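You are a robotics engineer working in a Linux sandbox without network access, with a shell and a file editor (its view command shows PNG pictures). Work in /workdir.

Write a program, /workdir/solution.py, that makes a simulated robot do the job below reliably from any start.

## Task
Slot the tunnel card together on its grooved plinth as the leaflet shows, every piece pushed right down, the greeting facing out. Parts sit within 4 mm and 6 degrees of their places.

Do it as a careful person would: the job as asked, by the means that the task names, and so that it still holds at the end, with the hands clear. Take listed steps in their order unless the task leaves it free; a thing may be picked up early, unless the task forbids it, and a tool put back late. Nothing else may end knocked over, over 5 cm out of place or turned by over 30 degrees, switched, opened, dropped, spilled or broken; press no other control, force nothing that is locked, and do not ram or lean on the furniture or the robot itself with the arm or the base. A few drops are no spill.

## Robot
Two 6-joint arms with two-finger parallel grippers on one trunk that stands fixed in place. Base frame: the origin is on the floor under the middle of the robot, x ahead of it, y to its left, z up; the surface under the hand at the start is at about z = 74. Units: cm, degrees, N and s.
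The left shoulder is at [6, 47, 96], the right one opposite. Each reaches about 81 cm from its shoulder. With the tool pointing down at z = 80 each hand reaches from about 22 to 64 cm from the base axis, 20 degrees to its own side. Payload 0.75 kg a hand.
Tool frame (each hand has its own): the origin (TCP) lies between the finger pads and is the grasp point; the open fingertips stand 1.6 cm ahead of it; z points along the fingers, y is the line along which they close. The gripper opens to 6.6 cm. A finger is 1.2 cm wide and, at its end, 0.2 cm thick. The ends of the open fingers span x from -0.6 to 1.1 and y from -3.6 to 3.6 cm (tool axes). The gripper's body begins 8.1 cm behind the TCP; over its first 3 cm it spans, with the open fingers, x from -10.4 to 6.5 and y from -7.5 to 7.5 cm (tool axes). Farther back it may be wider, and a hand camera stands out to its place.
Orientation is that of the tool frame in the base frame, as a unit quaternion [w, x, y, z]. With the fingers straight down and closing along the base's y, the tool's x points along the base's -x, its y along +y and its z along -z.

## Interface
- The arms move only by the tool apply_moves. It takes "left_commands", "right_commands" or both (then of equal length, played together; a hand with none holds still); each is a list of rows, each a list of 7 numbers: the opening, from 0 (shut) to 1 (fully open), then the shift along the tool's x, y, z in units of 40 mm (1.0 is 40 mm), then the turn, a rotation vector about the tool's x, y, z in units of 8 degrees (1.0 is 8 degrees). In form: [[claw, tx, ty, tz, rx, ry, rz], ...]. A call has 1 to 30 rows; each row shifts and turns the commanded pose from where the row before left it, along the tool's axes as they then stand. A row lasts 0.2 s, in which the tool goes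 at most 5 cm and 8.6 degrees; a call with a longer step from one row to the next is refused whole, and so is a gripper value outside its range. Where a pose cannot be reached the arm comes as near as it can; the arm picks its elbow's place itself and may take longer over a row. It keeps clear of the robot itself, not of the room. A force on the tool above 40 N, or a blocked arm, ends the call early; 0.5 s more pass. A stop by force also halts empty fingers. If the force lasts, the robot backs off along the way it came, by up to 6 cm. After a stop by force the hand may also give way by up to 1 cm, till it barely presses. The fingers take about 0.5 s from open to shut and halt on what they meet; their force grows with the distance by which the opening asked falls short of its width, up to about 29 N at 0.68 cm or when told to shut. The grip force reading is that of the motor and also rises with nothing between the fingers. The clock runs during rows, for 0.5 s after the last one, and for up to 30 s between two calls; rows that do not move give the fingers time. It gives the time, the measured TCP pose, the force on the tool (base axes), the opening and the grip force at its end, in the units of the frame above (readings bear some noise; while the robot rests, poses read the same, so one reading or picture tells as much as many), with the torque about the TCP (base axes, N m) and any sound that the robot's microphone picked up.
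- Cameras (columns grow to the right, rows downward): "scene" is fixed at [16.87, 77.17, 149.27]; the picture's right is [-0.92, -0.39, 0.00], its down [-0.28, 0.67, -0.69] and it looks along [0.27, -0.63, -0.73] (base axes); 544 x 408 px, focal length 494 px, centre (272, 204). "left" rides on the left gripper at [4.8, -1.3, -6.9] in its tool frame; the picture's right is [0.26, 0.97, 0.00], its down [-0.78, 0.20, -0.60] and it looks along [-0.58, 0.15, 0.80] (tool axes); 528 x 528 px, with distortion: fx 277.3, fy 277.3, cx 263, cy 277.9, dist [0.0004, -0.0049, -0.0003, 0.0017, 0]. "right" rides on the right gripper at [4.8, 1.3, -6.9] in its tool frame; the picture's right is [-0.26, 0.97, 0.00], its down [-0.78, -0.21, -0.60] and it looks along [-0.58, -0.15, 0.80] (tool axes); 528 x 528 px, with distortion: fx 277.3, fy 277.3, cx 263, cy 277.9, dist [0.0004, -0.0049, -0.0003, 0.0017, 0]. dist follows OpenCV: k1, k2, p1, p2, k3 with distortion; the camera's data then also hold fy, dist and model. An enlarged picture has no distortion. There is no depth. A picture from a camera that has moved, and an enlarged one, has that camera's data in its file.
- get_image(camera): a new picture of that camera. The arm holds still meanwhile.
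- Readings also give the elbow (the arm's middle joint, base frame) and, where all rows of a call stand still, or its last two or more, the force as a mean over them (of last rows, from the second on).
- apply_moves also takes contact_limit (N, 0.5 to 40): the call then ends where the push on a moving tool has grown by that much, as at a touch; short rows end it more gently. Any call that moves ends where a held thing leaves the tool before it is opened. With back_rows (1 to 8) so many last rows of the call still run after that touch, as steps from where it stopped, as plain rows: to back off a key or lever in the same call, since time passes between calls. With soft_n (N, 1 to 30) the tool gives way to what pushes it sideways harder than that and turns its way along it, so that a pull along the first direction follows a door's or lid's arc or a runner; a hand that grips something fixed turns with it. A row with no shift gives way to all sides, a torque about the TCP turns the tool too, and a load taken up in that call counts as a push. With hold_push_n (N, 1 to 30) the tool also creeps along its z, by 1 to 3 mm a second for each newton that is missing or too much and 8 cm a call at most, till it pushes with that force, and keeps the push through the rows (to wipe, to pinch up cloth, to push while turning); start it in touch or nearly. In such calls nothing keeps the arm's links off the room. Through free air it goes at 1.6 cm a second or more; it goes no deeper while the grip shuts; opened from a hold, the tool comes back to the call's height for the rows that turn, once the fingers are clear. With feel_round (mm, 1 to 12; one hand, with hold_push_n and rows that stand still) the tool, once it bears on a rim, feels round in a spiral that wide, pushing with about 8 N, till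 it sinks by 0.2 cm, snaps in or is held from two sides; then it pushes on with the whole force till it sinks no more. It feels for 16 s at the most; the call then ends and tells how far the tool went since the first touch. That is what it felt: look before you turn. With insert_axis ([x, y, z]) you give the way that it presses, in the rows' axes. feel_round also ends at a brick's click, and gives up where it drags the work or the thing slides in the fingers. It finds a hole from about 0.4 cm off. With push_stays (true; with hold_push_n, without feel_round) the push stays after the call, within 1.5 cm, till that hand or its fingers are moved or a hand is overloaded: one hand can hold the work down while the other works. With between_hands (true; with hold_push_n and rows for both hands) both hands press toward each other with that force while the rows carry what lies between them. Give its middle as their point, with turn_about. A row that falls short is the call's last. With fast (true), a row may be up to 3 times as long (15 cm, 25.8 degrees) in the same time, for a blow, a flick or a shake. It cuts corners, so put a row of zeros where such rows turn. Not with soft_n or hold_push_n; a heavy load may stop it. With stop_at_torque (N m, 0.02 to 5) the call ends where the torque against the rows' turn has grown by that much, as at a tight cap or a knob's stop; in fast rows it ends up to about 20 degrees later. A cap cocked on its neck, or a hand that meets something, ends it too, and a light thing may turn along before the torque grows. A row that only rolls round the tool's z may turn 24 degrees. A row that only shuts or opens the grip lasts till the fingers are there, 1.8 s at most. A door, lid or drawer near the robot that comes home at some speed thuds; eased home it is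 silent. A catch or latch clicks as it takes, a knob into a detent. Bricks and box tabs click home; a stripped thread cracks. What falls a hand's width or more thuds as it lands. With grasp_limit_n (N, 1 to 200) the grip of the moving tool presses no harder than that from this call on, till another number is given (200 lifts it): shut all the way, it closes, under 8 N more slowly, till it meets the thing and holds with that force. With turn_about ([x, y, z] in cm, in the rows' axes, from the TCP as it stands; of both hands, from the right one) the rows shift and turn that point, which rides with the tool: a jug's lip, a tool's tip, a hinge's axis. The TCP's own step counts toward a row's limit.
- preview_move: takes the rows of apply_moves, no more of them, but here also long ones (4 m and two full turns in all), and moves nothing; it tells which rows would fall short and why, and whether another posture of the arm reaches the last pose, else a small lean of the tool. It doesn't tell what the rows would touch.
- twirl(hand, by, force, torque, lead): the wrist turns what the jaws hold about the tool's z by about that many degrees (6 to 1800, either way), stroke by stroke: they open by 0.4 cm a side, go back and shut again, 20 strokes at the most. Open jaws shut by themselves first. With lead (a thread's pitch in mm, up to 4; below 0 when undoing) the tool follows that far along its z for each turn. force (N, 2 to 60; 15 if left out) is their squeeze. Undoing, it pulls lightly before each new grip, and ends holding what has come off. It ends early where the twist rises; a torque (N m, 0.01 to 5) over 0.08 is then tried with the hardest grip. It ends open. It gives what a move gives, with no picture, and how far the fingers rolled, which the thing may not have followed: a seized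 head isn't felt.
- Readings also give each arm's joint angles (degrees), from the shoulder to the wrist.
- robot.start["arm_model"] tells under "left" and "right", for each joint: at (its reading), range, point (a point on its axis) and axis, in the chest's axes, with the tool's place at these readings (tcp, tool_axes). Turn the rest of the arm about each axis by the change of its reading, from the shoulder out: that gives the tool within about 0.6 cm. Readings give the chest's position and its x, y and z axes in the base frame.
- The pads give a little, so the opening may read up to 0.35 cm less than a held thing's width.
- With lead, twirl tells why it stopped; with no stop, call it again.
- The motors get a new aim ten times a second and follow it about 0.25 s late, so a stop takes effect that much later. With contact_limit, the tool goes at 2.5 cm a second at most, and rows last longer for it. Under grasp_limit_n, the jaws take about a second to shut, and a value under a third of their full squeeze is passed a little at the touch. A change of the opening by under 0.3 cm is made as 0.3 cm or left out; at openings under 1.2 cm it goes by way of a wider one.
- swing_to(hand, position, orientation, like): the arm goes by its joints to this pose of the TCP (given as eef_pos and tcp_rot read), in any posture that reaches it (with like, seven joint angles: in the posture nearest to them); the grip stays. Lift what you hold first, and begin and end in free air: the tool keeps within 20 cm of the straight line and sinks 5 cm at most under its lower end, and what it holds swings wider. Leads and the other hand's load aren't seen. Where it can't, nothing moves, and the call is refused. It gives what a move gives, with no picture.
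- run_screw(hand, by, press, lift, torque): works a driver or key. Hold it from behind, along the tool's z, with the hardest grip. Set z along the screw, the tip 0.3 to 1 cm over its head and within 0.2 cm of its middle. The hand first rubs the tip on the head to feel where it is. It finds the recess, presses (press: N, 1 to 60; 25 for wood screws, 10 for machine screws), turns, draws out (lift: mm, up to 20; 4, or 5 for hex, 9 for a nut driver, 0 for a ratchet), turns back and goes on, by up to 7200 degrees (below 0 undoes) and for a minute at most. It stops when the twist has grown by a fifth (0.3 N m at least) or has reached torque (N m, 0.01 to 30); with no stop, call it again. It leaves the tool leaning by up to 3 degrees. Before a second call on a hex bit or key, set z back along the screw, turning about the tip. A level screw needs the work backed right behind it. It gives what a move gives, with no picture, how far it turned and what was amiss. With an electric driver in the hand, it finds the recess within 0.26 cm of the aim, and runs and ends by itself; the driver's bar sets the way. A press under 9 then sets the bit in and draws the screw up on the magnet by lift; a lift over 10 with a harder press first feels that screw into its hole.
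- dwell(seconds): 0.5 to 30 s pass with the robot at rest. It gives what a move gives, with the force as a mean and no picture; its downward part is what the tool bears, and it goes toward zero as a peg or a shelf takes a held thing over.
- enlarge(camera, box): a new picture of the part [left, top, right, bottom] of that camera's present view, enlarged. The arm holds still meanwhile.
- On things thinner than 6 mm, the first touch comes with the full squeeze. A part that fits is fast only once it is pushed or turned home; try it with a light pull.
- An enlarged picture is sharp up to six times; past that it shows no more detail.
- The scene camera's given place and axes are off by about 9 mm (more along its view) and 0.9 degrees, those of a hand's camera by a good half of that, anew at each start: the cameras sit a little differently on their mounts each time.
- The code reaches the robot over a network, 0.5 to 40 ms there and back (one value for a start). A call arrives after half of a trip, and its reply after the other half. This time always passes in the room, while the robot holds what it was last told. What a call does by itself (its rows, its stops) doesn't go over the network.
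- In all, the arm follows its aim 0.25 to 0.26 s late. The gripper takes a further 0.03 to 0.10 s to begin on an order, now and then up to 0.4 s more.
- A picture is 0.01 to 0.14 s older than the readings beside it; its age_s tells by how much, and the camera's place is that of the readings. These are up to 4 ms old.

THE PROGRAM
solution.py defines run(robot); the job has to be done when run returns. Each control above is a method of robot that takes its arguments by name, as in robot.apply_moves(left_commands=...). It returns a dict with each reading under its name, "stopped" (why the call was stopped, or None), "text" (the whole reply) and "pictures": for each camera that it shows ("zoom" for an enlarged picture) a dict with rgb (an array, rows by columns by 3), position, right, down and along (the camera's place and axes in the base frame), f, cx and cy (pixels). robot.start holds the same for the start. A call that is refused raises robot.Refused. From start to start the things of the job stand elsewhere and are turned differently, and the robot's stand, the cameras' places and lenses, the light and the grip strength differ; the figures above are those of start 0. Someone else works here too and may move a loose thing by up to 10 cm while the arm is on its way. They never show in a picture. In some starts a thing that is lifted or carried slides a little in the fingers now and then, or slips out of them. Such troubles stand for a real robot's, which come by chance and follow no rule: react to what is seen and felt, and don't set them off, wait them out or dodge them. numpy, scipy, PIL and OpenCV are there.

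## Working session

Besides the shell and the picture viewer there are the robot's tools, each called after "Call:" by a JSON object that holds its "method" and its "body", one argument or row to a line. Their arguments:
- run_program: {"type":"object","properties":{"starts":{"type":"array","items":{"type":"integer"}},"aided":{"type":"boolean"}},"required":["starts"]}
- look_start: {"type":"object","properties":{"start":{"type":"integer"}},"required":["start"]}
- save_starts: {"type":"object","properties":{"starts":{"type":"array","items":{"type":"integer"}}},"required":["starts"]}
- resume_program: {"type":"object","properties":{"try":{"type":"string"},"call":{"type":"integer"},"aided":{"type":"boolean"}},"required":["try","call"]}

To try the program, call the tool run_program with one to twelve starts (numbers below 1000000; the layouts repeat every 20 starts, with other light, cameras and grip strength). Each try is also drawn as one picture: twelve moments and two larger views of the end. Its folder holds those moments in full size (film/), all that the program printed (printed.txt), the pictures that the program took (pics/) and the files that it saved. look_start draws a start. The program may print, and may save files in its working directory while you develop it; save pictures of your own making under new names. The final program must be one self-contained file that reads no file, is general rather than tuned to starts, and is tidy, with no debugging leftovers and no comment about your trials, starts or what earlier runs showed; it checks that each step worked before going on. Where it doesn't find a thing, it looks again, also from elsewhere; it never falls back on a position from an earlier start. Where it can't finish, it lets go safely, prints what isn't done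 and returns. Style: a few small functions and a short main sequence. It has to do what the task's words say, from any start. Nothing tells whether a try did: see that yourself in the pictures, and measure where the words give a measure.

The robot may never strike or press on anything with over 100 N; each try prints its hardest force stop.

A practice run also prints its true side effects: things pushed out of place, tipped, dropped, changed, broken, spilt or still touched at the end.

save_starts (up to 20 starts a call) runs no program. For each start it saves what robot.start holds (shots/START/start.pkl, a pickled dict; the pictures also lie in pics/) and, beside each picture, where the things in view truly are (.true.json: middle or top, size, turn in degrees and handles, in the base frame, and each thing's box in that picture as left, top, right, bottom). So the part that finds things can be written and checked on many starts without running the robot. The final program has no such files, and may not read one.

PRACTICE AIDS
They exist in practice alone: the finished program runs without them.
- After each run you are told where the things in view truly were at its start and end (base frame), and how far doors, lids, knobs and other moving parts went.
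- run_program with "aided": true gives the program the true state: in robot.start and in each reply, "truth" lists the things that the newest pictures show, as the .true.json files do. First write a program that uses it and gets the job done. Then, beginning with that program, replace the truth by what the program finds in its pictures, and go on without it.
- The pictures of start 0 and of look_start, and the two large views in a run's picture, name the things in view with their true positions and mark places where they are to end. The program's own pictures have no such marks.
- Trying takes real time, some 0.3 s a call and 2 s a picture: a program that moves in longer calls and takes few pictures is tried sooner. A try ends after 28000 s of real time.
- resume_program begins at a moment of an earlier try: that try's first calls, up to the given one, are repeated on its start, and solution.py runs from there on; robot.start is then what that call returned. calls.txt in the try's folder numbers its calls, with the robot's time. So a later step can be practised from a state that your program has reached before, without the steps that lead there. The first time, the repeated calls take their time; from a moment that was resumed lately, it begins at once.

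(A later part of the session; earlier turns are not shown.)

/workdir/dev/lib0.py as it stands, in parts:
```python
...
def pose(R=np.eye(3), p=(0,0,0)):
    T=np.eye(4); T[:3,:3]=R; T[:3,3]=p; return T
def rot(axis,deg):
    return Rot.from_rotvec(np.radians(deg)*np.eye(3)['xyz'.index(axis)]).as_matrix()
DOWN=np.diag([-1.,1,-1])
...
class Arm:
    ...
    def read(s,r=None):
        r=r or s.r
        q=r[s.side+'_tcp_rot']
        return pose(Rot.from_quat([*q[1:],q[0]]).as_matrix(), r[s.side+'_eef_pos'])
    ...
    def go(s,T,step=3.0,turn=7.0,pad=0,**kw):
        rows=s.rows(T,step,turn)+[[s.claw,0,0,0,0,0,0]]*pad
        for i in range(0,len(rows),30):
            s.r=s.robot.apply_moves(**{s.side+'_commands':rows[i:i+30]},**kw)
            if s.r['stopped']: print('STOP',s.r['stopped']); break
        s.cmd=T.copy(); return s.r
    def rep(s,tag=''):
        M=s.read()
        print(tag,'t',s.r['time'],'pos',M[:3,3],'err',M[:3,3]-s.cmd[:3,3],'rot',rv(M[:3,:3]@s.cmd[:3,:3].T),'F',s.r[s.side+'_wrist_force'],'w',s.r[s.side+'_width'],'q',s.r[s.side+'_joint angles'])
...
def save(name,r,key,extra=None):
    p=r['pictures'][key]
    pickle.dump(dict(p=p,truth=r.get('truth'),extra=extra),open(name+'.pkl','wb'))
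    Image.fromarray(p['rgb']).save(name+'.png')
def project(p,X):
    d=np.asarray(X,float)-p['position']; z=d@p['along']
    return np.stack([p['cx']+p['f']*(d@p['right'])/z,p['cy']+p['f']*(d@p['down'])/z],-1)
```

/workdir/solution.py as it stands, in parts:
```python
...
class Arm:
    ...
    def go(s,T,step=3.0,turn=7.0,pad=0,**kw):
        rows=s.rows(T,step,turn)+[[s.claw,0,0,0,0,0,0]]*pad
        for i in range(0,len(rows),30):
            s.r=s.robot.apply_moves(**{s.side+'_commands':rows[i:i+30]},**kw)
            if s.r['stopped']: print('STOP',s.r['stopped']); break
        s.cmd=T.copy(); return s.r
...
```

```bash
cd /workdir/runs/004_start0; grep -v "grooved plinth" printed.txt | cut -c1-400; ls pics | head -20; python3 - <<'E'
from PIL import Image
W=Image.new('RGB',(528*3,528*3))
for i in range(3):
  for j in range(3):
    W.paste(Image.open(f'b{i}{j}.png'),(528*i,528*j))
W.save('/workdir/pics/a.png')
E
```

```text
/workdir/runs/004_start0 ['.link', 'solution.py', 'printed.txt', 'pics'] ['Refused', 'start']
0.5719671249389648 dict_keys(['stopped', 'text', 'time', 'left_eef_pos', 'left_tcp_rot', 'left_wrist_force', 'left_moment', 'left_width', 'left_finger_force', 'left_joint angles', 'left_elbow', 'right_eef_pos', 'right_tcp_rot', 'right_wrist_force', 'right_moment', 'right_width', 'right_finger_force', 'right_joint angles', 'right_elbow', "left joints allow a turn about the tool's z of", 'chest posi
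left_eef_pos: [32.16, 10.02, 95.77]
left_tcp_rot: [0.003, -0.001, 1.0, -0.003]
left_wrist_force: [2.9, -2.1, 5.2]
left_moment: [0.29, 0.17, -0.04]
left_width: 6.59
left_finger_force: 0.2
left_joint angles: [54.8, 19.9, 0.0, 82.4, -0.1, 77.1, 54.8]
left_elbow: [15.13, 34.09, 122.2]
right_eef_pos: [31.17, -16.88, 106.63]
right_tcp_rot: [-0.003, 0.0, 1.0, -0.004]
right_wrist_force: [0.0, -0.8, -1.5]
right_moment: [-0.05, -0.02, -0.02]
right_width: 6.59
right_finger_force: 0.1
right_joint angles: [50.1, 6.9, 0.0, 80.2, 0.0, 93.6, 50.0]
right_elbow: [12.11, -39.69, 125.09]
left joints allow a turn about the tool's z of: [230.0, -120.0]
chest position: [-0.02, 0.0, 96.01]
chest axes: [[1.0, 0.0, 0.0], [0.0, 1.0, 0.0], [0.0, 0.0, 1.0]]
a t 1.6 pos [32.16 10.02 95.77] err [0.16 0.02 0.77] rot [-0.344 -0.344  0.115] F [2.9, -2.1, 5.2] w 6.59 q [54.8, 19.9, 0.0, 82.4, -0.1, 77.1, 54.8]
still t 2.3 pos [32.14  9.99 95.67] err [ 0.14 -0.01  0.67] rot [-0.344 -0.344  0.115] F [2.2, -2.3, 5.2] w 6.59 q [54.8, 20.0, 0.0, 82.5, -0.1, 77.0, 54.9]
still t 3.1 pos [32.13 10.   95.64] err [0.13 0.   0.64] rot [-0.344 -0.344  0.115] F [1.5, -1.6, 4.8] w 6.59 q [54.8, 20.0, 0.0, 82.5, -0.1, 77.0, 54.9]
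still t 3.9 pos [32.12 10.   95.62] err [0.12 0.   0.62] rot [-0.344 -0.344  0.115] F [1.3, -1.1, 4.3] w 6.59 q [54.8, 20.0, 0.0, 82.5, -0.1, 77.0, 54.9]
ax0 1 t 4.6 pos [32.12 10.   95.61] err [0.02 0.   0.61] rot [-0.344 -0.344  0.   ] F [-0.3, -0.4, 3.3] w 6.59 q [54.8, 20.1, 0.0, 82.6, -0.1, 77.0, 54.9]
ax0 1 t 5.3 pos [32.12  9.97 95.48] err [-0.08 -0.03  0.48] rot [-0.115 -0.229  0.115] F [-4.6, 4.8, 0.9] w 6.59 q [54.8, 20.2, 0.0, 82.6, -0.1, 77.0, 54.9]
ax0 1 t 6.1 pos [32.17 10.01 95.43] err [-0.13  0.01  0.43] rot [-0.115 -0.229  0.115] F [-3.1, 5.2, 1.4] w 6.59 q [54.8, 20.3, 0.0, 82.5, -0.1, 77.0, 54.9]
ax0 1 t 6.8 pos [32.22 10.04 95.31] err [-0.18  0.04  0.31] rot [ 0.    -0.115  0.115] F [-7.6, 8.9, -1.3] w 6.59 q [54.7, 20.5, 0.0, 82.5, -0.1, 77.0, 54.8]
ax0 1 t 7.6 pos [32.37 10.1  95.27] err [-0.13  0.1   0.27] rot [ 0.115 -0.115  0.115] F [-7.4, 9.2, -2.4] w 6.59 q [54.5, 20.6, 0.0, 82.5, -0.1, 77.0, 54.6]
ax0 1 t 8.3 pos [32.46 10.04 95.25] err [-0.14  0.04  0.25] rot [ 0.    -0.115  0.229] F [-8.1, 11.6, -3.7] w 6.59 q [54.5, 20.7, 0.0, 82.2, -0.1, 77.0, 54.6]
ax0 1 t 9.1 pos [32.53 10.08 95.25] err [-0.17  0.08  0.25] rot [ 0.    -0.115  0.229] F [-8.3, 11.9, -4.0] w 6.59 q [54.4, 20.7, 0.0, 82.2, -0.1, 77.0, 54.5]
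ax0 1 t 9.8 pos [32.57 10.09 95.28] err [-0.23  0.09  0.28] rot [ 0.    -0.115  0.229] F [-8.5, 11.2, -4.1] w 6.59 q [54.3, 20.8, 0.0, 82.1, -0.1, 77.0, 54.4]
ax0 -1 t 10.6 pos [32.59 10.08 95.29] err [-0.11  0.08  0.29] rot [ 0.    -0.229  0.229] F [-7.9, 11.4, -3.1] w 6.59 q [54.3, 20.8, 0.0, 82.1, -0.1, 77.1, 54.4]
ax0 -1 t 11.3 pos [32.6  10.07 95.3 ] err [-0.    0.07  0.3 ] rot [ 0.    -0.229  0.229] F [-3.0, 4.6, -0.7] w 6.59 q [54.3, 20.8, 0.0, 82.0, -0.1, 77.1, 54.4]
ax0 -1 t 12.1 pos [32.6  10.07 95.3 ] err [0.1  0.07 0.3 ] rot [ 0.    -0.229  0.229] F [-2.5, 3.6, 1.2] w 6.59 q [54.3, 20.8, 0.0, 82.0, -0.1, 77.1, 54.4]
ax0 -1 t 12.8 pos [32.59 10.06 95.29] err [0.19 0.06 0.29] rot [ 0.    -0.229  0.229] F [-1.8, 3.4, 1.2] w 6.59 q [54.3, 20.8, 0.0, 82.0, -0.1, 77.1, 54.4]
ax0 -1 t 13.6 pos [32.5  10.   95.27] err [0.2  0.   0.27] rot [ 0.    -0.115  0.115] F [-2.1, 3.6, 0.0] w 6.59 q [54.4, 20.8, 0.0, 82.0, -0.1, 77.0, 54.5]
ax0 -1 t 14.3 pos [32.41  9.96 95.25] err [ 0.21 -0.04  0.25] rot [ 0.    -0.115  0.115] F [1.0, -0.8, 1.2] w 6.59 q [54.5, 20.8, 0.0, 82.1, -0.1, 77.0, 54.6]
ax0 -1 t 15.1 pos [32.33  9.96 95.18] err [ 0.23 -0.04  0.18] rot [ 0.115 -0.115  0.115] F [4.8, -6.4, 4.1] w 6.59 q [54.6, 20.8, 0.0, 82.2, -0.1, 77.0, 54.7]
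ax0 -1 t 15.8 pos [32.19 10.02 95.06] err [0.19 0.02 0.06] rot [0.344 0.115 0.115] F [5.5, -6.1, 3.9] w 6.59 q [54.7, 20.8, 0.0, 82.5, -0.1, 77.0, 54.8]
ax1 1 t 16.6 pos [32.18 10.03 95.04] err [ 0.18 -0.07  0.04] rot [0.344 0.115 0.115] F [4.3, -5.6, 3.6] w 6.59 q [54.7, 20.8, 0.0, 82.5, -0.1, 77.0, 54.8]
ax1 1 t 17.3 pos [32.11 10.1  94.88] err [ 0.11 -0.1  -0.12] rot [0.458 0.229 0.115] F [6.1, -7.8, 3.5] w 6.59 q [54.7, 20.8, 0.0, 82.8, -0.1, 76.9, 54.8]
ax1 1 t 18.1 pos [32.05 10.19 94.75] err [ 0.05 -0.11 -0.25] rot [0.573 0.344 0.115] F [5.4, -8.9, 3.5] w 6.59 q [54.7, 20.8, 0.0, 83.1, -0.1, 76.8, 54.8]
ax1 1 t 18.8 pos [32.03 10.26 94.65] err [ 0.03 -0.14 -0.35] rot [0.802 0.458 0.115] F [5.7, -9.1, 1.9] w 6.59 q [54.7, 20.8, 0.0, 83.3, -0.1, 76.8, 54.8]
ax1 1 t 19.7 pos [31.98 10.33 94.52] err [-0.02 -0.17 -0.48] rot [0.917 0.458 0.115] F [6.5, -10.0, 2.2] w 6.59 q [54.7, 20.8, 0.0, 83.5, -0.1, 76.7, 54.8]
ax1 1 t 20.4 pos [32.01 10.4  94.37] err [ 0.01 -0.2  -0.63] rot [0.802 0.458 0.115] F [7.3, -11.4, 2.4] w 6.59 q [54.7, 20.8, 0.0, 83.9, -0.1, 76.3, 54.7]
ax1 1 t 21.2 pos [31.99 10.54 94.18] err [-0.01 -0.16 -0.82] rot [1.031 0.573 0.115] F [8.1, -12.2, 2.3] w 6.59 q [54.6, 20.8, 0.0, 84.3, -0.1, 76.2, 54.6]
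ax1 1 t 21.9 pos [31.95 10.71 94.02] err [-0.05 -0.09 -0.98] rot [1.26  0.688 0.115] F [9.6, -12.6, 1.3] w 6.59 q [54.5, 20.7, 0.0, 84.6, -0.1, 76.0, 54.6]
ax1 -1 t 22.7 pos [31.95 10.72 94.02] err [-0.05  0.02 -0.98] rot [1.26  0.688 0.115] F [6.1, -7.4, -0.5] w 6.59 q [54.5, 20.7, 0.0, 84.7, -0.1, 76.0, 54.6]
ax1 -1 t 23.4 pos [31.95 10.72 94.03] err [-0.05  0.12 -0.97] rot [1.26  0.688 0.115] F [2.7, -2.6, -3.0] w 6.59 q [54.5, 20.7, 0.0, 84.7, -0.1, 76.0, 54.6]
ax1 -1 t 24.2 pos [31.94 10.7  94.05] err [-0.06  0.2  -0.95] rot [1.146 0.688 0.115] F [0.7, 0.0, -5.7] w 6.59 q [54.5, 20.7, 0.0, 84.7, -0.1, 76.0, 54.6]
ax1 -1 t 24.9 pos [31.95 10.66 94.1 ] err [-0.05  0.26 -0.9 ] rot [1.146 0.688 0.115] F [-2.1, 4.0, -4.8] w 6.59 q [54.5, 20.7, 0.0, 84.6, -0.1, 76.0, 54.6]
ax1 -1 t 25.7 pos [32.   10.48 94.28] err [ 0.    0.18 -0.72] rot [0.802 0.458 0.115] F [-2.6, 6.0, -5.1] w 6.59 q [54.6, 20.7, 0.0, 84.3, -0.1, 76.0, 54.6]
ax1 -1 t 26.4 pos [32.02 10.41 94.39] err [ 0.02  0.21 -0.61] rot [0.688 0.344 0.115] F [-4.5, 6.6, -5.5] w 6.59 q [54.6, 20.7, 0.0, 84.0, -0.1, 76.1, 54.7]
ax1 -1 t 27.2 pos [32.03 10.38 94.43] err [ 0.03  0.28 -0.57] rot [0.573 0.344 0.115] F [-4.0, 6.6, -4.3] w 6.59 q [54.6, 20.6, 0.0, 84.0, -0.1, 76.1, 54.7]
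ax1 -1 t 27.9 pos [31.98 10.22 94.59] err [-0.02  0.22 -0.41] rot [0.458 0.229 0.   ] F [-4.5, 8.0, -4.7] w 6.59 q [54.8, 20.6, 0.0, 83.7, -0.1, 76.3, 54.8]
ax2 1 t 28.7 pos [31.98 10.24 94.63] err [-0.02  0.24 -0.47] rot [0.458 0.229 0.   ] F [-4.7, 7.6, -5.4] w 6.59 q [54.8, 20.6, 0.0, 83.6, -0.1, 76.4, 54.8]
ax2 1 t 29.4 pos [31.98 10.22 94.76] err [-0.02  0.22 -0.44] rot [0.573 0.344 0.   ] F [-4.5, 8.6, -5.4] w 6.59 q [54.8, 20.6, 0.0, 83.4, -0.1, 76.6, 54.8]
ax2 1 t 30.2 pos [31.98 10.2  94.8 ] err [-0.02  0.2  -0.5 ] rot [0.458 0.229 0.   ] F [-5.0, 7.3, -4.1] w 6.59 q [54.8, 20.6, 0.0, 83.3, -0.1, 76.7, 54.8]
ax2 1 t 30.9 pos [31.97 10.18 94.87] err [-0.03  0.18 -0.53] rot [0.573 0.344 0.   ] F [-5.0, 7.5, -4.4] w 6.59 q [54.8, 20.6, 0.0, 83.1, -0.1, 76.9, 54.8]
ax2 1 t 31.7 pos [32.   10.16 94.99] err [ 0.    0.16 -0.51] rot [0.573 0.344 0.   ] F [-4.9, 8.0, -4.9] w 6.59 q [54.8, 20.6, 0.0, 82.9, -0.1, 77.1, 54.9]
ax2 1 t 32.4 pos [31.99 10.17 95.01] err [-0.01  0.17 -0.59] rot [0.573 0.344 0.   ] F [-2.5, 4.7, -4.9] w 6.59 q [54.8, 20.6, 0.0, 82.9, -0.1, 77.2, 54.9]
ax2 1 t 33.2 pos [31.96 10.21 95.04] err [-0.04  0.21 -0.66] rot [0.688 0.344 0.   ] F [-4.6, 6.7, -5.4] w 6.59 q [54.8, 20.6, 0.0, 82.8, -0.1, 77.4, 54.9]
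ax2 1 t 34.0 pos [31.97 10.18 95.16] err [-0.03  0.18 -0.64] rot [0.688 0.344 0.   ] F [-4.6, 7.1, -5.9] w 6.59 q [54.9, 20.6, 0.0, 82.5, -0.1, 77.7, 54.9]
ax2 -1 t 34.7 pos [31.97 10.17 95.19] err [-0.03  0.17 -0.51] rot [0.688 0.344 0.   ] F [-1.3, 1.3, -3.1] w 6.59 q [54.9, 20.6, 0.0, 82.5, -0.1, 77.7, 54.9]
ax2 -1 t 35.5 pos [31.98 10.16 95.21] err [-0.02  0.16 -0.39] rot [0.688 0.344 0.   ] F [-2.4, 4.7, -2.5] w 6.59 q [54.9, 20.6, 0.0, 82.5, -0.1, 77.7, 54.9]
ax2 -1 t 36.2 pos [32.   10.13 95.21] err [ 0.    0.13 -0.29] rot [0.688 0.344 0.   ] F [-1.9, 2.4, -0.8] w 6.59 q [54.9, 20.6, 0.0, 82.5, -0.1, 77.7, 54.9]
ax2 -1 t 37.0 pos [32.03 10.09 95.22] err [ 0.03  0.09 -0.18] rot [0.573 0.229 0.   ] F [-1.0, 1.5, 0.3] w 6.59 q [54.9, 20.6, 0.0, 82.4, -0.1, 77.6, 54.9]
ax2 -1 t 37.7 pos [32.06 10.03 95.23] err [ 0.06  0.03 -0.07] rot [0.458 0.115 0.   ] F [1.3, -1.2, 1.1] w 6.59 q [54.9, 20.6, 0.0, 82.4, -0.1, 77.3, 54.9]
ax2 -1 t 38.5 pos [32.1   9.98 95.22] err [ 0.1  -0.02  0.02] rot [0.229 0.    0.   ] F [2.5, -3.9, 3.1] w 6.59 q [54.9, 20.6, 0.0, 82.5, -0.1, 77.1, 54.9]
ax2 -1 t 39.2 pos [32.12  9.98 95.16] err [ 0.12 -0.02  0.06] rot [ 0.115 -0.115  0.   ] F [4.5, -7.0, 3.6] w 6.59 q [54.9, 20.6, 0.0, 82.6, -0.1, 76.9, 54.9]
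ax2 -1 t 40.0 pos [32.12  9.97 95.14] err [ 0.12 -0.03  0.14] rot [ 0.115 -0.115  0.   ] F [4.8, -6.0, 4.1] w 6.59 q [54.9, 20.6, 0.0, 82.6, -0.1, 76.8, 54.9]
0.5291976928710938 dict_keys(['stopped', 'text', 'taken', 'truth', 'pictures']) taken
 t 41.8 pos [37.92 10.03 88.31] err [-0.08  0.03  0.31] rot [ 0.281 -0.455  0.162] F [-15.4, 13.2, -1.3] w 6.59 q [41.6, 48.4, 0.0, 52.8, 19.4, 101.3, 41.8]
000_left.json
000_left.png
000_right.json
000_right.png
000_scene.json
000_scene.png
060_left.json
060_left.png
063_left.json
063_left.png
064_zoom.json
064_zoom.png
066_zoom.json
066_zoom.png
067_zoom.json
067_zoom.png
068_zoom.json
068_zoom.png
069_zoom.json
069_zoom.png
```

View /workdir/pics/a.png

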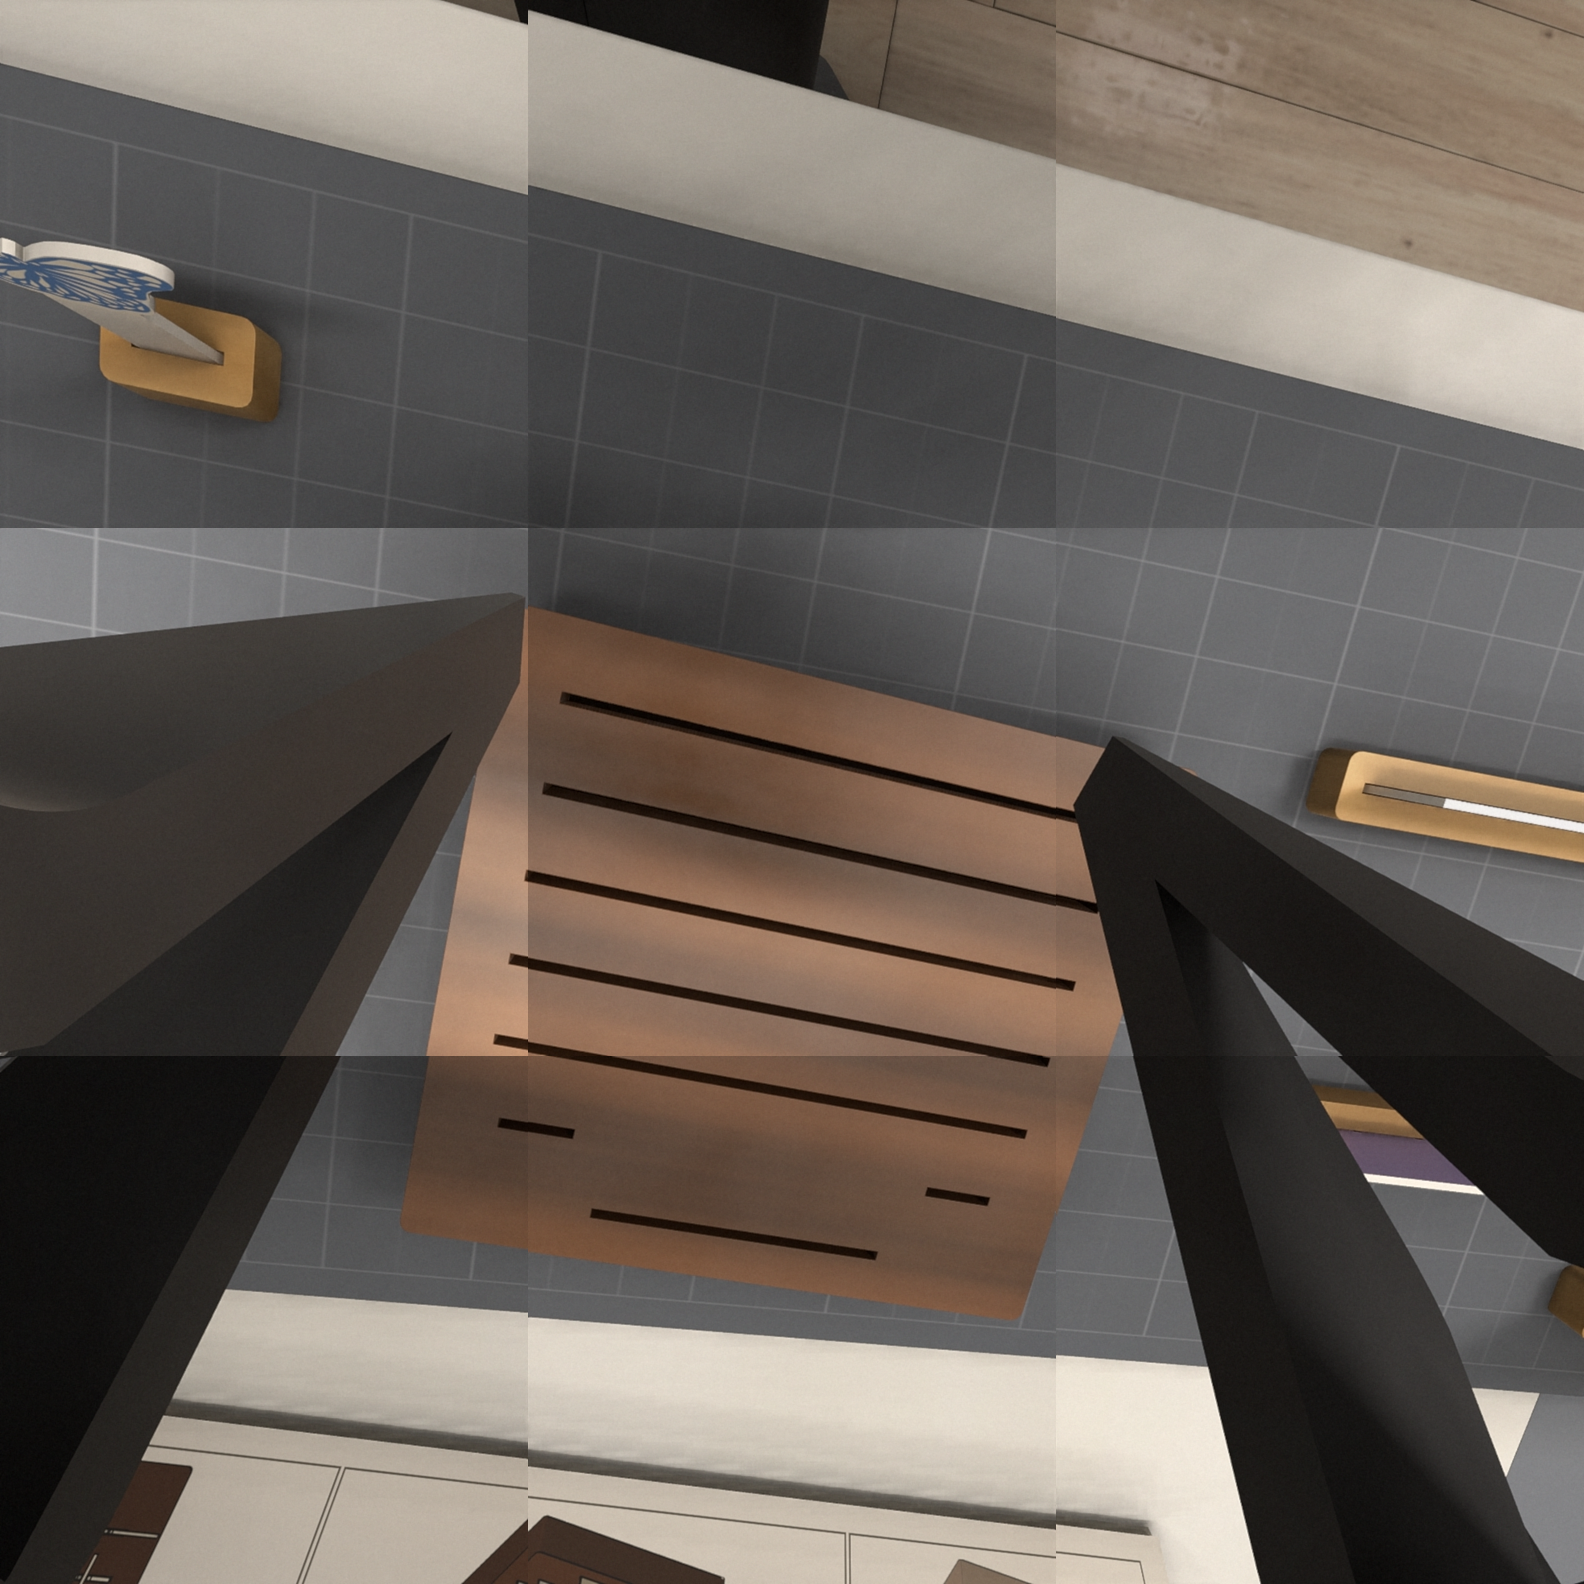

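```bash
cd /workdir; cat >> dev/lib0.py <<'E'
def cam_in_tool(robot,arm):
    p=robot.start['pictures'][arm.side]
    C=pose(np.c_[p['right'],p['down'],p['along']],p['position'])
    return np.linalg.inv(arm.read(robot.start))@C
def zoom_at(robot,side,name,X,size,extra=None):
    r=robot.get_image(camera=side); p=r['pictures'][side]
    u=project(p,X); d=(np.asarray(X)-p['position'])@p['along']; h=max(44,p['f']*size/2/d)
    u=np.clip(u,h,528-h)
    r=robot.enlarge(camera=side,box=[int(u[0]-h),int(u[1]-h),int(u[0]+h),int(u[1]+h)]); save(name,r,'zoom',extra)
def thing(robot,name,k=0):
    return np.array([t for t in robot.start['truth'] if name in t['name']][k]['centre'])
E
cat > dev/e2.py <<'E'
def run(robot):
    L=Arm(robot,'left'); R=Arm(robot,'right')
    print(cam_in_tool(robot,L),cam_in_tool(robot,R))
    # right side, from the front
    pl=thing(robot,'plaque'); bl=thing(robot,'blue'); og=thing(robot,'orange')
    R.go(pose(rot('y',-20)@DOWN,(34,-8,90))); R.rep()
    zoom_at(robot,'right','plaque_f',pl,11)
    R.go(pose(rot('y',-20)@DOWN,(31,-20,90))); R.rep()
    zoom_at(robot,'right','purple_f',thing(robot,'purple'),19)
    R.go(pose(rot('y',-20)@DOWN,(22,-17,84))); R.rep()
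    zoom_at(robot,'right','orange_f',og,11)
    R.go(pose(rot('y',-20)@DOWN,(22,-5,84))); R.rep()
    zoom_at(robot,'right','blue_f',bl,11)
    R.go(pose(DOWN,(30,-10,100)))
    R.go(pose(rot('z',-90)@DOWN,(40,-10,100)))
    R.go(pose(rot('z',-170)@DOWN,(46,-10,92))); R.rep()
    zoom_at(robot,'right','plaque_b',pl,11)
    R.go(pose(DOWN,(30,-20,104)))
    L.go(pose(rot('y',-20)@DOWN,(27,29,86))); L.rep()
    zoom_at(robot,'left','strip_f',thing(robot,'strip',1),15)
    L.go(pose(rot('y',-20)@DOWN,(27,29,95)))
    L.go(pose(rot('y',-20)@DOWN,(38,44,92))); L.rep()
    zoom_at(robot,'left','yellow_f',thing(robot,'yellow'),19)
    L.go(pose(rot('z',90)@DOWN,(45,44,98)))
    L.go(pose(rot('z',170)@DOWN,(56,44,94))); L.rep()
    zoom_at(robot,'left','yellow_b',thing(robot,'yellow'),19)
    # the other gripper
    L.go(pose(DOWN,(30,25,104)))
    R.claw=0
    R.go(pose(DOWN,(35,-8,98)),pad=3)
    L.go(pose(rot('z',-90)@rot('y',-45)@DOWN,(35,14,100))); L.rep(); R.rep()
    zoom_at(robot,'left','grip_side',(35,-8,104),28,R.read())
    R.go(pose(rot('z',90)@DOWN,(35,-8,98)),pad=3); R.rep()
    zoom_at(robot,'left','grip_front',(35,-8,104),28,R.read())
    zoom_at(robot,'left','grip_front2',(35,-8,101),14,R.read())
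    R.go(pose(DOWN,(35,-8,98)),pad=3); R.rep()
    zoom_at(robot,'left','grip_side2',(35,-8,101),14,R.read())
E
cat dev/lib0.py dev/e2.py > solution.py
cat > dev/mont.py <<'E'
import sys
from PIL import Image
fs=sys.argv[2:]; n=int(sys.argv[1])
ims=[Image.open(f).convert('RGB') for f in fs]
w=max(i.width for i in ims); h=max(i.height for i in ims)
W=Image.new('RGB',(w*n,h*((len(ims)+n-1)//n)))
for k,i in enumerate(ims): W.paste(i,(w*(k%n),h*(k//n)))
W.save('/workdir/pics/a.png')
E
```

```text
(no output)
```

Call:
{"method": "run_program", "body": {
  "starts": [0],
  "aided": true
}}

```text
start 0: the program ran to its end; ended at 54 s after 42 calls; force stops 0; side effects: none; picture: runs/005_start0/film.png
truly, at the start (base frame, cm): grooved plinth middle [43.7, 11.2, 76.3], turned 87.0 degrees; yellow back panel middle [50.7, 45.0, 80.7], turned -90.0 degrees; purple frame middle [41.3, -18.6, 80.7], turned -90.0 degrees; green frame middle [31.4, 44.9, 80.7], turned -90.0 degrees; pink frame middle [50.8, -18.6, 80.7], turned -90.0 degrees; white frame middle [40.9, 45.0, 80.7], turned -90.0 degrees; slotted strip middle [45.8, 30.0, 76.8], turned -90.0 degrees; slotted strip middle [36.3, 30.0, 76.8], turned -90.0 degrees; orange card butterfly middle [32.0, -15.9, 78.1], turned -90.0 degrees; blue card butterfly middle [32.0, -3.9, 78.1], turned -90.0 degrees; greeting plaque middle [44.0, -3.6, 76.9], turned -90.0 degrees; grey project board middle [40.9, 13.2, 75.1], turned -90.0 degrees
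truly, at the end (base frame, cm): grooved plinth middle [43.7, 11.2, 76.3], turned 87.0 degrees; yellow back panel middle [50.7, 45.0, 80.7], turned -90.0 degrees; purple frame middle [41.3, -18.6, 80.7], turned -90.0 degrees; green frame middle [31.4, 44.9, 80.7], turned -90.0 degrees; pink frame middle [50.8, -18.6, 80.7], turned -90.0 degrees; white frame middle [40.9, 45.0, 80.7], turned -90.0 degrees; slotted strip middle [45.8, 30.0, 76.8], turned -90.0 degrees; slotted strip middle [36.3, 30.0, 76.8], turned -90.0 degrees; orange card butterfly middle [32.0, -15.9, 78.1], turned -90.0 degrees; blue card butterfly middle [32.0, -3.9, 78.1], turned -90.0 degrees; greeting plaque middle [44.0, -3.6, 76.9], turned -90.0 degrees; grey project board middle [40.9, 13.2, 75.1], turned -90.0 degrees; tunnel card leaflet middle [70.1, 5.7, 87.3], turned -94.0 degrees
[[ 0.254 -0.777 -0.577  4.751]
 [ 0.967  0.203  0.152 -1.315]
 [-0.001 -0.596  0.803 -6.872]
 [ 0.     0.     0.     1.   ]] [[-0.257 -0.776 -0.576  4.782]
 [ 0.966 -0.205 -0.154  1.374]
 [ 0.001 -0.596  0.803 -6.933]
 [ 0.     0.     0.     1.   ]]
 t 2.0 pos [34.1  -7.95 90.67] err [0.1  0.05 0.67] rot [ 0.511 -0.282 -0.259] F [2.0, 2.0, 3.1] w 6.59 q [61.5, 22.2, 0.0, 91.6, -20.9, 57.7, 71.7]
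 t 3.9 pos [ 30.94 -19.68  89.49] err [-0.06  0.32 -0.51] rot [-0.79   0.416 -0.139] F [5.7, 10.1, -1.1] w 6.59 q [56.5, 4.8, 0.0, 120.0, -23.0, 47.2, 71.1]
 t 5.6 pos [ 22.32 -16.73  84.78] err [0.32 0.27 0.78] rot [ 0.624 -0.733 -0.239] F [0.5, 2.6, 4.8] w 6.59 q [72.8, 8.6, 0.0, 126.6, -30.0, 42.0, 95.2]
 t 7.5 pos [22.19 -5.24 84.35] err [ 0.19 -0.24  0.35] rot [ 0.133 -0.62  -0.093] F [-2.1, -10.9, 0.0] w 6.59 q [77.6, 25.6, 0.0, 99.9, -25.5, 52.7, 92.9]
 t 15.2 pos [ 43.02 -10.15  96.17] err [-2.98 -0.15  4.17] rot [ 0.202  0.37  39.542] F [-13.7, -12.2, -3.4] w 6.59 q [44.8, 35.7, 0.0, 55.7, 0.3, 88.8, 175.1]
 t 23.4 pos [27.16 28.85 86.42] err [ 0.16 -0.15  0.42] rot [-0.531 -0.036  0.372] F [3.2, -3.0, 2.8] w 6.59 q [51.6, -7.6, 0.0, 142.9, -27.5, 34.9, 73.5]
 t 26.9 pos [37.41 43.83 92.01] err [-0.59 -0.17  0.01] rot [-0.677  0.661 -0.119] F [-9.4, 0.5, -0.7] w 6.59 q [6.8, -12.3, 0.0, 133.9, -2.6, 39.1, 8.5]
 t 33.6 pos [55.87 43.8  94.06] err [-0.13 -0.2   0.06] rot [-0.903  0.194 -0.555] F [-16.8, 1.5, -4.2] w 6.59 q [3.3, 30.5, 0.0, 68.6, 0.9, 80.9, 172.5]
 t 45.2 pos [ 34.81  14.21 100.19] err [-0.19  0.21  0.19] rot [-0.003 -0.225  0.093] F [-9.9, 4.6, -1.5] w 6.59 q [33.0, 1.2, 0.0, 111.5, 49.6, 50.8, -84.0]
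 t 41.7 pos [ 33.34 -15.76 102.11] err [-1.66 -7.76  4.11] rot [ 0.234  0.117 39.261] F [-3.2, -5.1, -0.9] w 0.0 q [48.7, 11.1, 0.0, 83.2, 0.3, 85.8, 9.3]
 t 49.3 pos [ 33.39 -15.56 102.12] err [-1.61 -7.56  4.12] rot [ 0.413 -0.248 38.92 ] F [-0.1, 0.0, 1.7] w 0.0 q [48.8, 11.1, 0.0, 83.0, 0.2, 85.4, -80.2]
 t 53.8 pos [ 33.38 -15.56 102.13] err [-1.62 -7.56  4.13] rot [ 0.234 -0.117 39.624] F [-1.1, -1.0, 0.7] w 0.0 q [48.8, 11.2, 0.0, 82.9, 0.2, 85.6, 9.2]
```

```bash
cd /workdir/runs/005_start0; python3 /workdir/dev/mont.py 3 plaque_f.png purple_f.png orange_f.png blue_f.png plaque_b.png strip_f.png yellow_f.png yellow_b.png grip_side.png
```

```text
(no output)
```

View /workdir/pics/a.png

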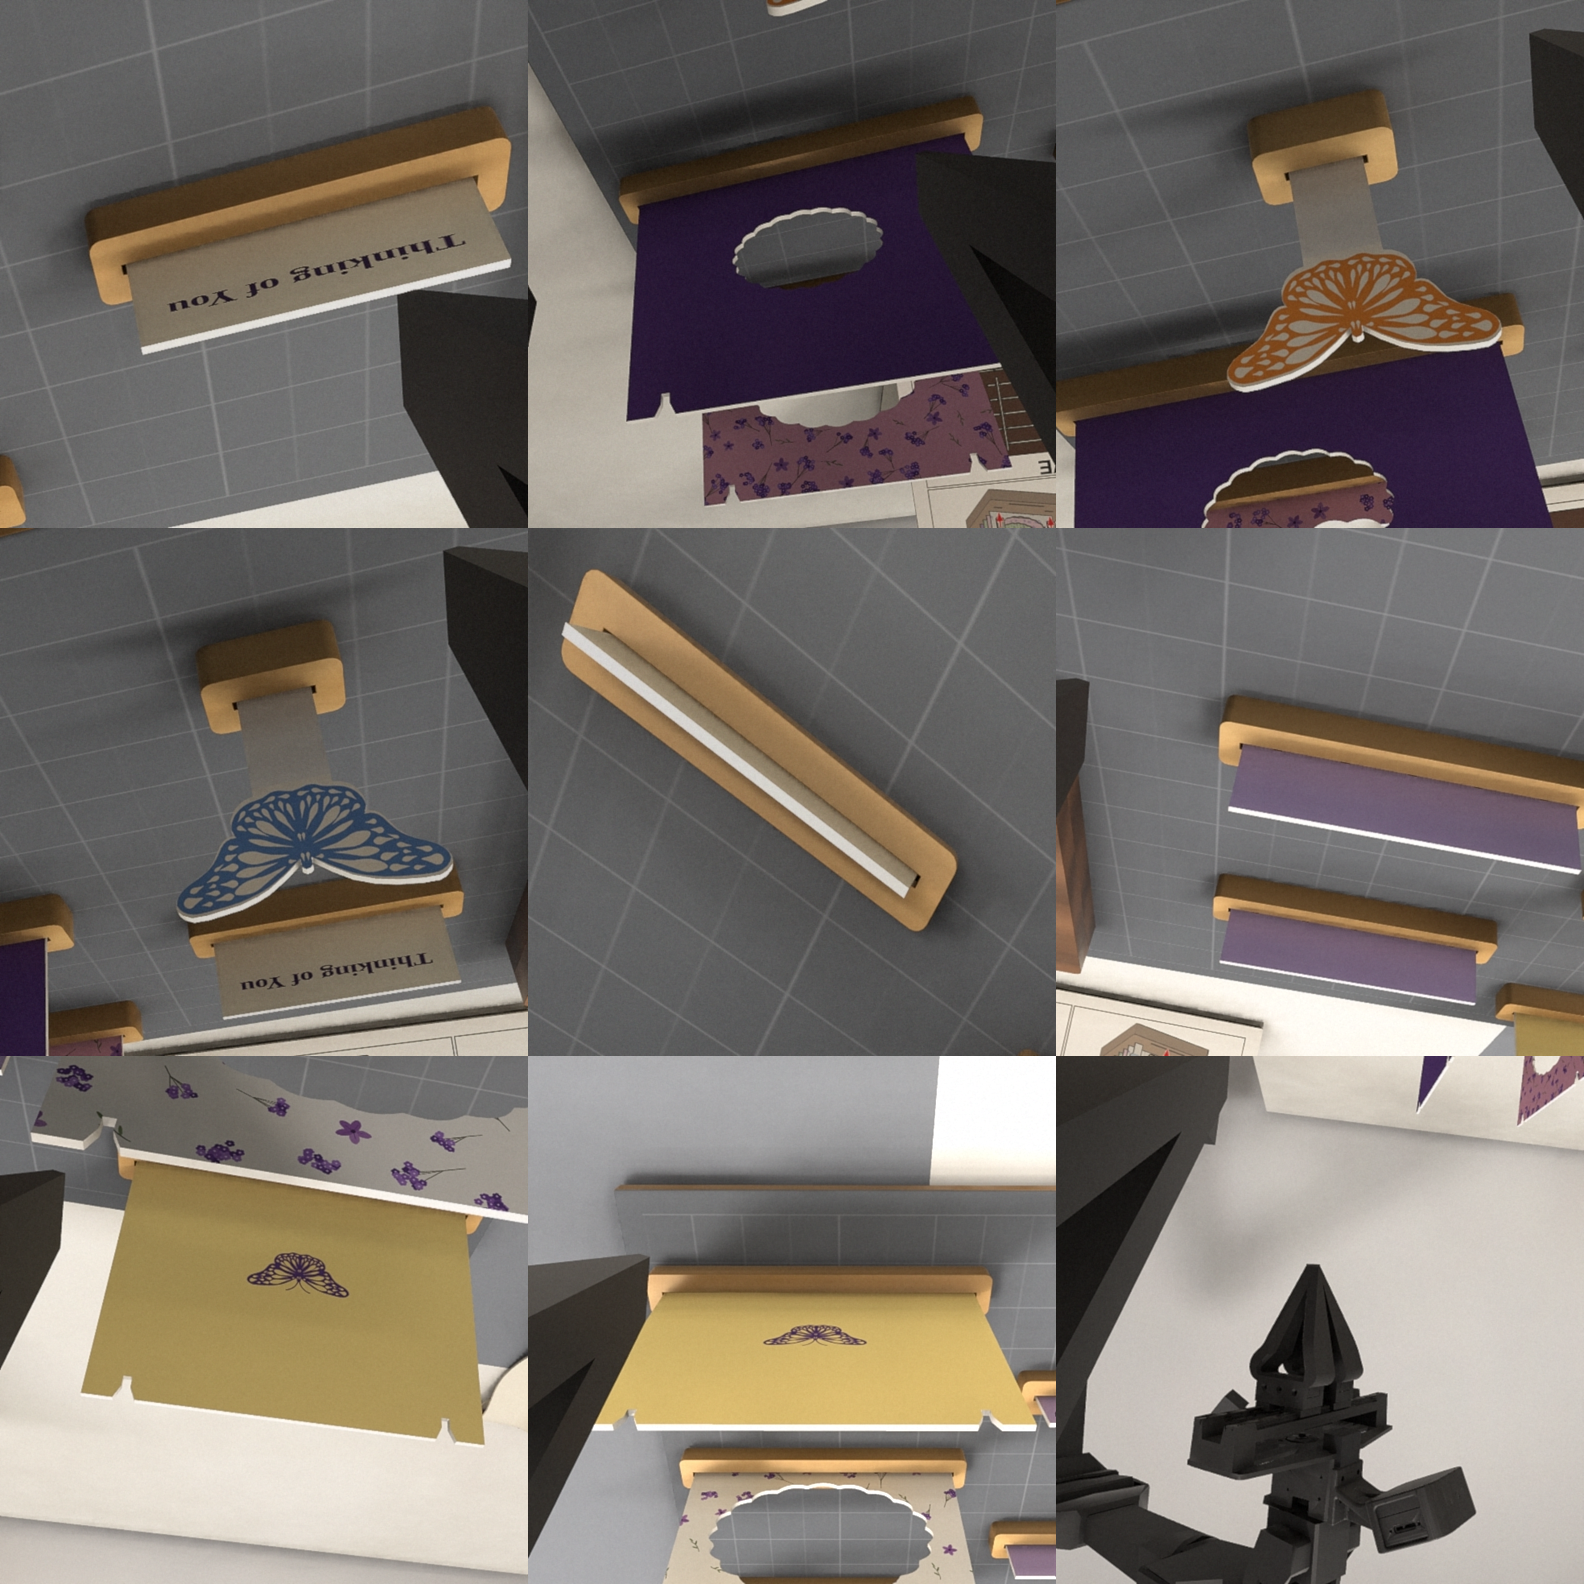

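```bash
cd /workdir/runs/005_start0; python3 - <<'E'
from PIL import Image
import numpy as np
for n in ['grip_front','grip_front2','grip_side2']:
    a=np.asarray(Image.open(n+'.png')).astype(float)/255
    Image.fromarray((a**0.55*255).astype('uint8')).save(n+'_g.png')
E
python3 /workdir/dev/mont.py 3 grip_front_g.png grip_front2_g.png grip_side2_g.png; ls /workdir/runs/005_start0/film; python3 -c "import mujoco" ; python3 -c "import matplotlib; print('mpl')"; python3 -c "import cv2,scipy,numpy; print(cv2.__version__,scipy.__version__,numpy.__version__)"
```

```text
00_0s.png
01_6s.png
02_13s.png
03_13s.png
04_21s.png
05_27s.png
06_34s.png
07_40s.png
08_45s.png
09_45s.png
10_54s.png
11_54s.png
4.12.0 1.16.1 2.3.5Traceback (most recent call last):
  File "<string>", line 1, in <module>
    import matplotlib; print('mpl')
    ^^^^^^^^^^^^^^^^^
ModuleNotFoundError: No module named 'matplotlib'
```

View /workdir/pics/a.png

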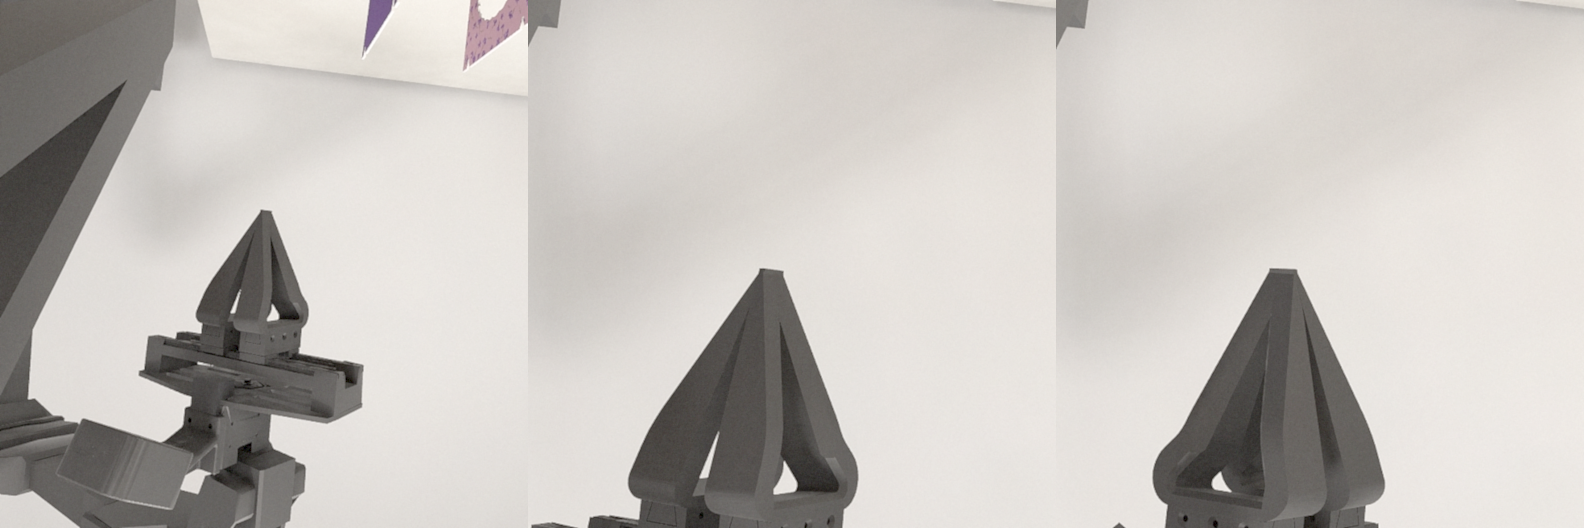

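```bash
cd /workdir; cat > dev/lib1.py <<'E'
import numpy as np, pickle, os, time
from scipy.spatial.transform import Rotation as Rot
from PIL import Image
np.set_printoptions(precision=3, suppress=True, linewidth=170)
def pose(R=np.eye(3), p=(0,0,0)):
    T=np.eye(4); T[:3,:3]=R; T[:3,3]=p; return T
def rot(axis,deg):
    return Rot.from_rotvec(np.radians(deg)*np.eye(3)['xyz'.index(axis)]).as_matrix()
inv=np.linalg.inv
DOWN=np.diag([-1.,1,-1])
def rv(R): return np.degrees(Rot.from_matrix(R).as_rotvec())
def wrap(a): return (a+180)%360-180
LO=np.array([-175,-104,2,-175,-105,-175.]); HI=np.array([175,70,178,175,126,175.])
class Arm:
    def __init__(s,robot,side):
        s.robot=robot; s.side=side; s.r=robot.start; s.sg=1 if side=='right' else -1
        s.sh=np.array([6,-47*s.sg,96.]); s.L1=np.hypot(30,6); s.off=np.degrees(np.arctan2(6,30)); s.L2=30; s.L3=19.97
        s.cmd=s.read(); s.claw=1.0 if s.r[side+'_width']>3 else 0.0
    def fk(s,q):
        A=rot('z',s.sg*q[0]); B=A@rot('y',q[1]+q[2]); R=B@rot('z',s.sg*q[3])@rot('y',q[4])@rot('z',s.sg*q[5])
        return pose(R,s.sh+s.L1*(A@rot('y',q[1]+s.off))[:,2]+s.L2*B[:,2]+s.L3*R[:,2])
    def ik(s,T):
        w=T[:3,3]-s.L3*T[:3,2]-s.sh; d=np.linalg.norm(w)
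        c=(d*d-s.L1**2-s.L2**2)/(2*s.L1*s.L2)
        if abs(c)>=1: return None
        b=np.arccos(c); az=np.degrees(np.arctan2(w[1],w[0]))
        up=np.degrees(np.arctan2(np.hypot(w[0],w[1]),w[2])-np.arctan2(s.L2*np.sin(b),s.L1+s.L2*c))
        W=(rot('z',az)@rot('y',up+np.degrees(b))).T@T[:3,:3]
        a=np.degrees([np.arctan2(W[1,2],W[0,2]),np.arccos(W[2,2]),np.arctan2(W[2,1],-W[2,0])])
        return np.array([s.sg*az,up-s.off,np.degrees(b)+s.off,s.sg*a[0],a[1],s.sg*a[2]])
    def read(s,r=None):
        r=r or s.r
        q=r[s.side+'_tcp_rot']
        return pose(Rot.from_quat([*q[1:],q[0]]).as_matrix(), r[s.side+'_eef_pos'])
    def joints(s): return np.delete(s.r[s.side+'_joint angles'],2)
    def play(s,Ts,pad=0,**kw):
        rows=[]
        for T in Ts:
            d=inv(s.cmd)@T; s.cmd=T.copy()
            rows.append([float(v) for v in (s.claw,*(d[:3,3]/4),*(rv(d[:3,:3])/8))])
        rows+=[[s.claw,0,0,0,0,0,0]]*pad
        for i in range(0,len(rows),30):
            s.r=s.robot.apply_moves(**{s.side+'_commands':rows[i:i+30]},**kw)
            if s.r['stopped']: print('STOP',s.r['stopped']); break
        return s.r
    def go(s,T,step=3.0,turn=7.0,pad=0,**kw):
        q=s.ik(T); assert q is not None and (q>LO).all() and (q<HI).all(),q
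        d=inv(s.cmd)@T
        w=rv(d[:3,:3]); n=int(max(1,np.ceil(np.linalg.norm(d[:3,3])/step),np.ceil(np.linalg.norm(w)/turn)))
        return s.play([s.cmd@pose(Rot.from_rotvec(np.radians(w*k/n)).as_matrix(),d[:3,3]*k/n) for k in range(1,n+1)],pad,**kw)
    def goj(s,T,pad=0):
        q=s.ik(T); assert q is not None and (q>LO).all() and (q<HI).all(),q
        q0=s.ik(s.cmd); n=1
        while True:
            Ts=[s.fk(q0+(q-q0)*k/n) for k in range(n+1)]
            ds=[inv(a)@b for a,b in zip(Ts,Ts[1:])]
            if all(np.linalg.norm(d[:3,3])<3.5 and np.linalg.norm(rv(d[:3,:3]))<8 for d in ds): break
            n+=1
        return s.play(Ts[1:],pad)
    def rep(s,tag=''):
        M=s.read()
        print(tag,'t',s.r['time'],'pos',M[:3,3],'err',M[:3,3]-s.cmd[:3,3],'lag',s.ik(s.cmd)-s.ik(M),'F',s.r[s.side+'_wrist_force'],'w',s.r[s.side+'_width'])
def save(name,r,key,extra=None):
    p=r['pictures'][key]
    pickle.dump(dict(p=p,truth=r.get('truth'),extra=extra),open(name+'.pkl','wb'))
    Image.fromarray(p['rgb']).save(name+'.png')
def project(p,X):
    d=np.asarray(X,float)-p['position']; z=d@p['along']
    return np.stack([p['cx']+p['f']*(d@p['right'])/z,p['cy']+p['f']*(d@p['down'])/z],-1)
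def cam_in_tool(robot,arm):
    p=robot.start['pictures'][arm.side]
    C=pose(np.c_[p['right'],p['down'],p['along']],p['position'])
    return np.linalg.inv(arm.read(robot.start))@C
def zoom_at(robot,arm,name,X,size,extra=None):
    C=arm.read()@cam_in_tool(robot,arm); p=robot.start['pictures'][arm.side]
    v=inv(C)@np.r_[X,1]; u=np.array([p['cx'],p['cy']])+p['f']*v[:2]/v[2]; h=min(263,max(44,p['f']*size/2/v[2]))
    u=np.clip(u,h,528-h)
    r=robot.enlarge(camera=arm.side,box=[int(u[0]-h),int(u[1]-h),int(u[0]+h),int(u[1]+h)]); save(name,r,'zoom',extra)
def thing(robot,name,k=0):
    return np.array([t for t in robot.start['truth'] if name in t['name']][k]['centre'])
E
cat > dev/e3.py <<'E'
def run(robot):
    L=Arm(robot,'left'); R=Arm(robot,'right')
    for a in (L,R): print(a.ik(a.read()),a.joints())
    P=thing(robot,'plinth')
    L.goj(pose(rot('y',20)@DOWN,(42,12,101))); L.rep()
    zoom_at(robot,L,'pl0',P+(0,0,1.2),22)
    L.goj(pose(rot('y',20)@DOWN,(42,12,92))); L.rep()
    zoom_at(robot,L,'pl1',P+(0,0,1.2),22)
    zoom_at(robot,L,'pl2',P+(4,4,1.2),8)
    zoom_at(robot,L,'pl3',P+(4,-4,1.2),8)
    T=pose(rot('y',10)@DOWN,(42,12,92)); L.goj(T); q0=L.ik(T)
    log=[]
    for j in range(6):
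        for d in list(np.arange(0.25,2.1,.25))+list(np.arange(1.75,-2.1,-.25))+list(np.arange(-1.75,0.1,.25)):
            q=q0.copy(); q[j]+=d; L.play([L.fk(q)]); log.append((j,d,L.ik(L.read())-q0,L.r))
            if d in (2,-2,0,1,-1) : zoom_at(robot,L,'h%03d'%len(log),P+(0,0,1.2),22,(j,d))
    pickle.dump((q0,log),open('log.pkl','wb'))
    # gripper views
    L.goj(pose(DOWN,(30,25,104)))
    R.claw=0
    R.goj(pose(DOWN,(35,-8,98)),pad=3)
    L.goj(pose(rot('z',-90)@rot('y',-54)@DOWN,(35,12,101))); L.rep(); R.rep()
    zoom_at(robot,L,'grip_a',(35,-8,105),28,R.read())
    zoom_at(robot,L,'grip_a2',(35,-8,101),12,R.read())
    R.goj(pose(rot('z',90)@DOWN,(35,-8,98)),pad=3); R.rep()
    zoom_at(robot,L,'grip_b',(35,-8,105),28,R.read())
    zoom_at(robot,L,'grip_b2',(35,-8,101),12,R.read())
E
cat dev/lib1.py dev/e3.py > solution.py
```

```text
(no output)
```

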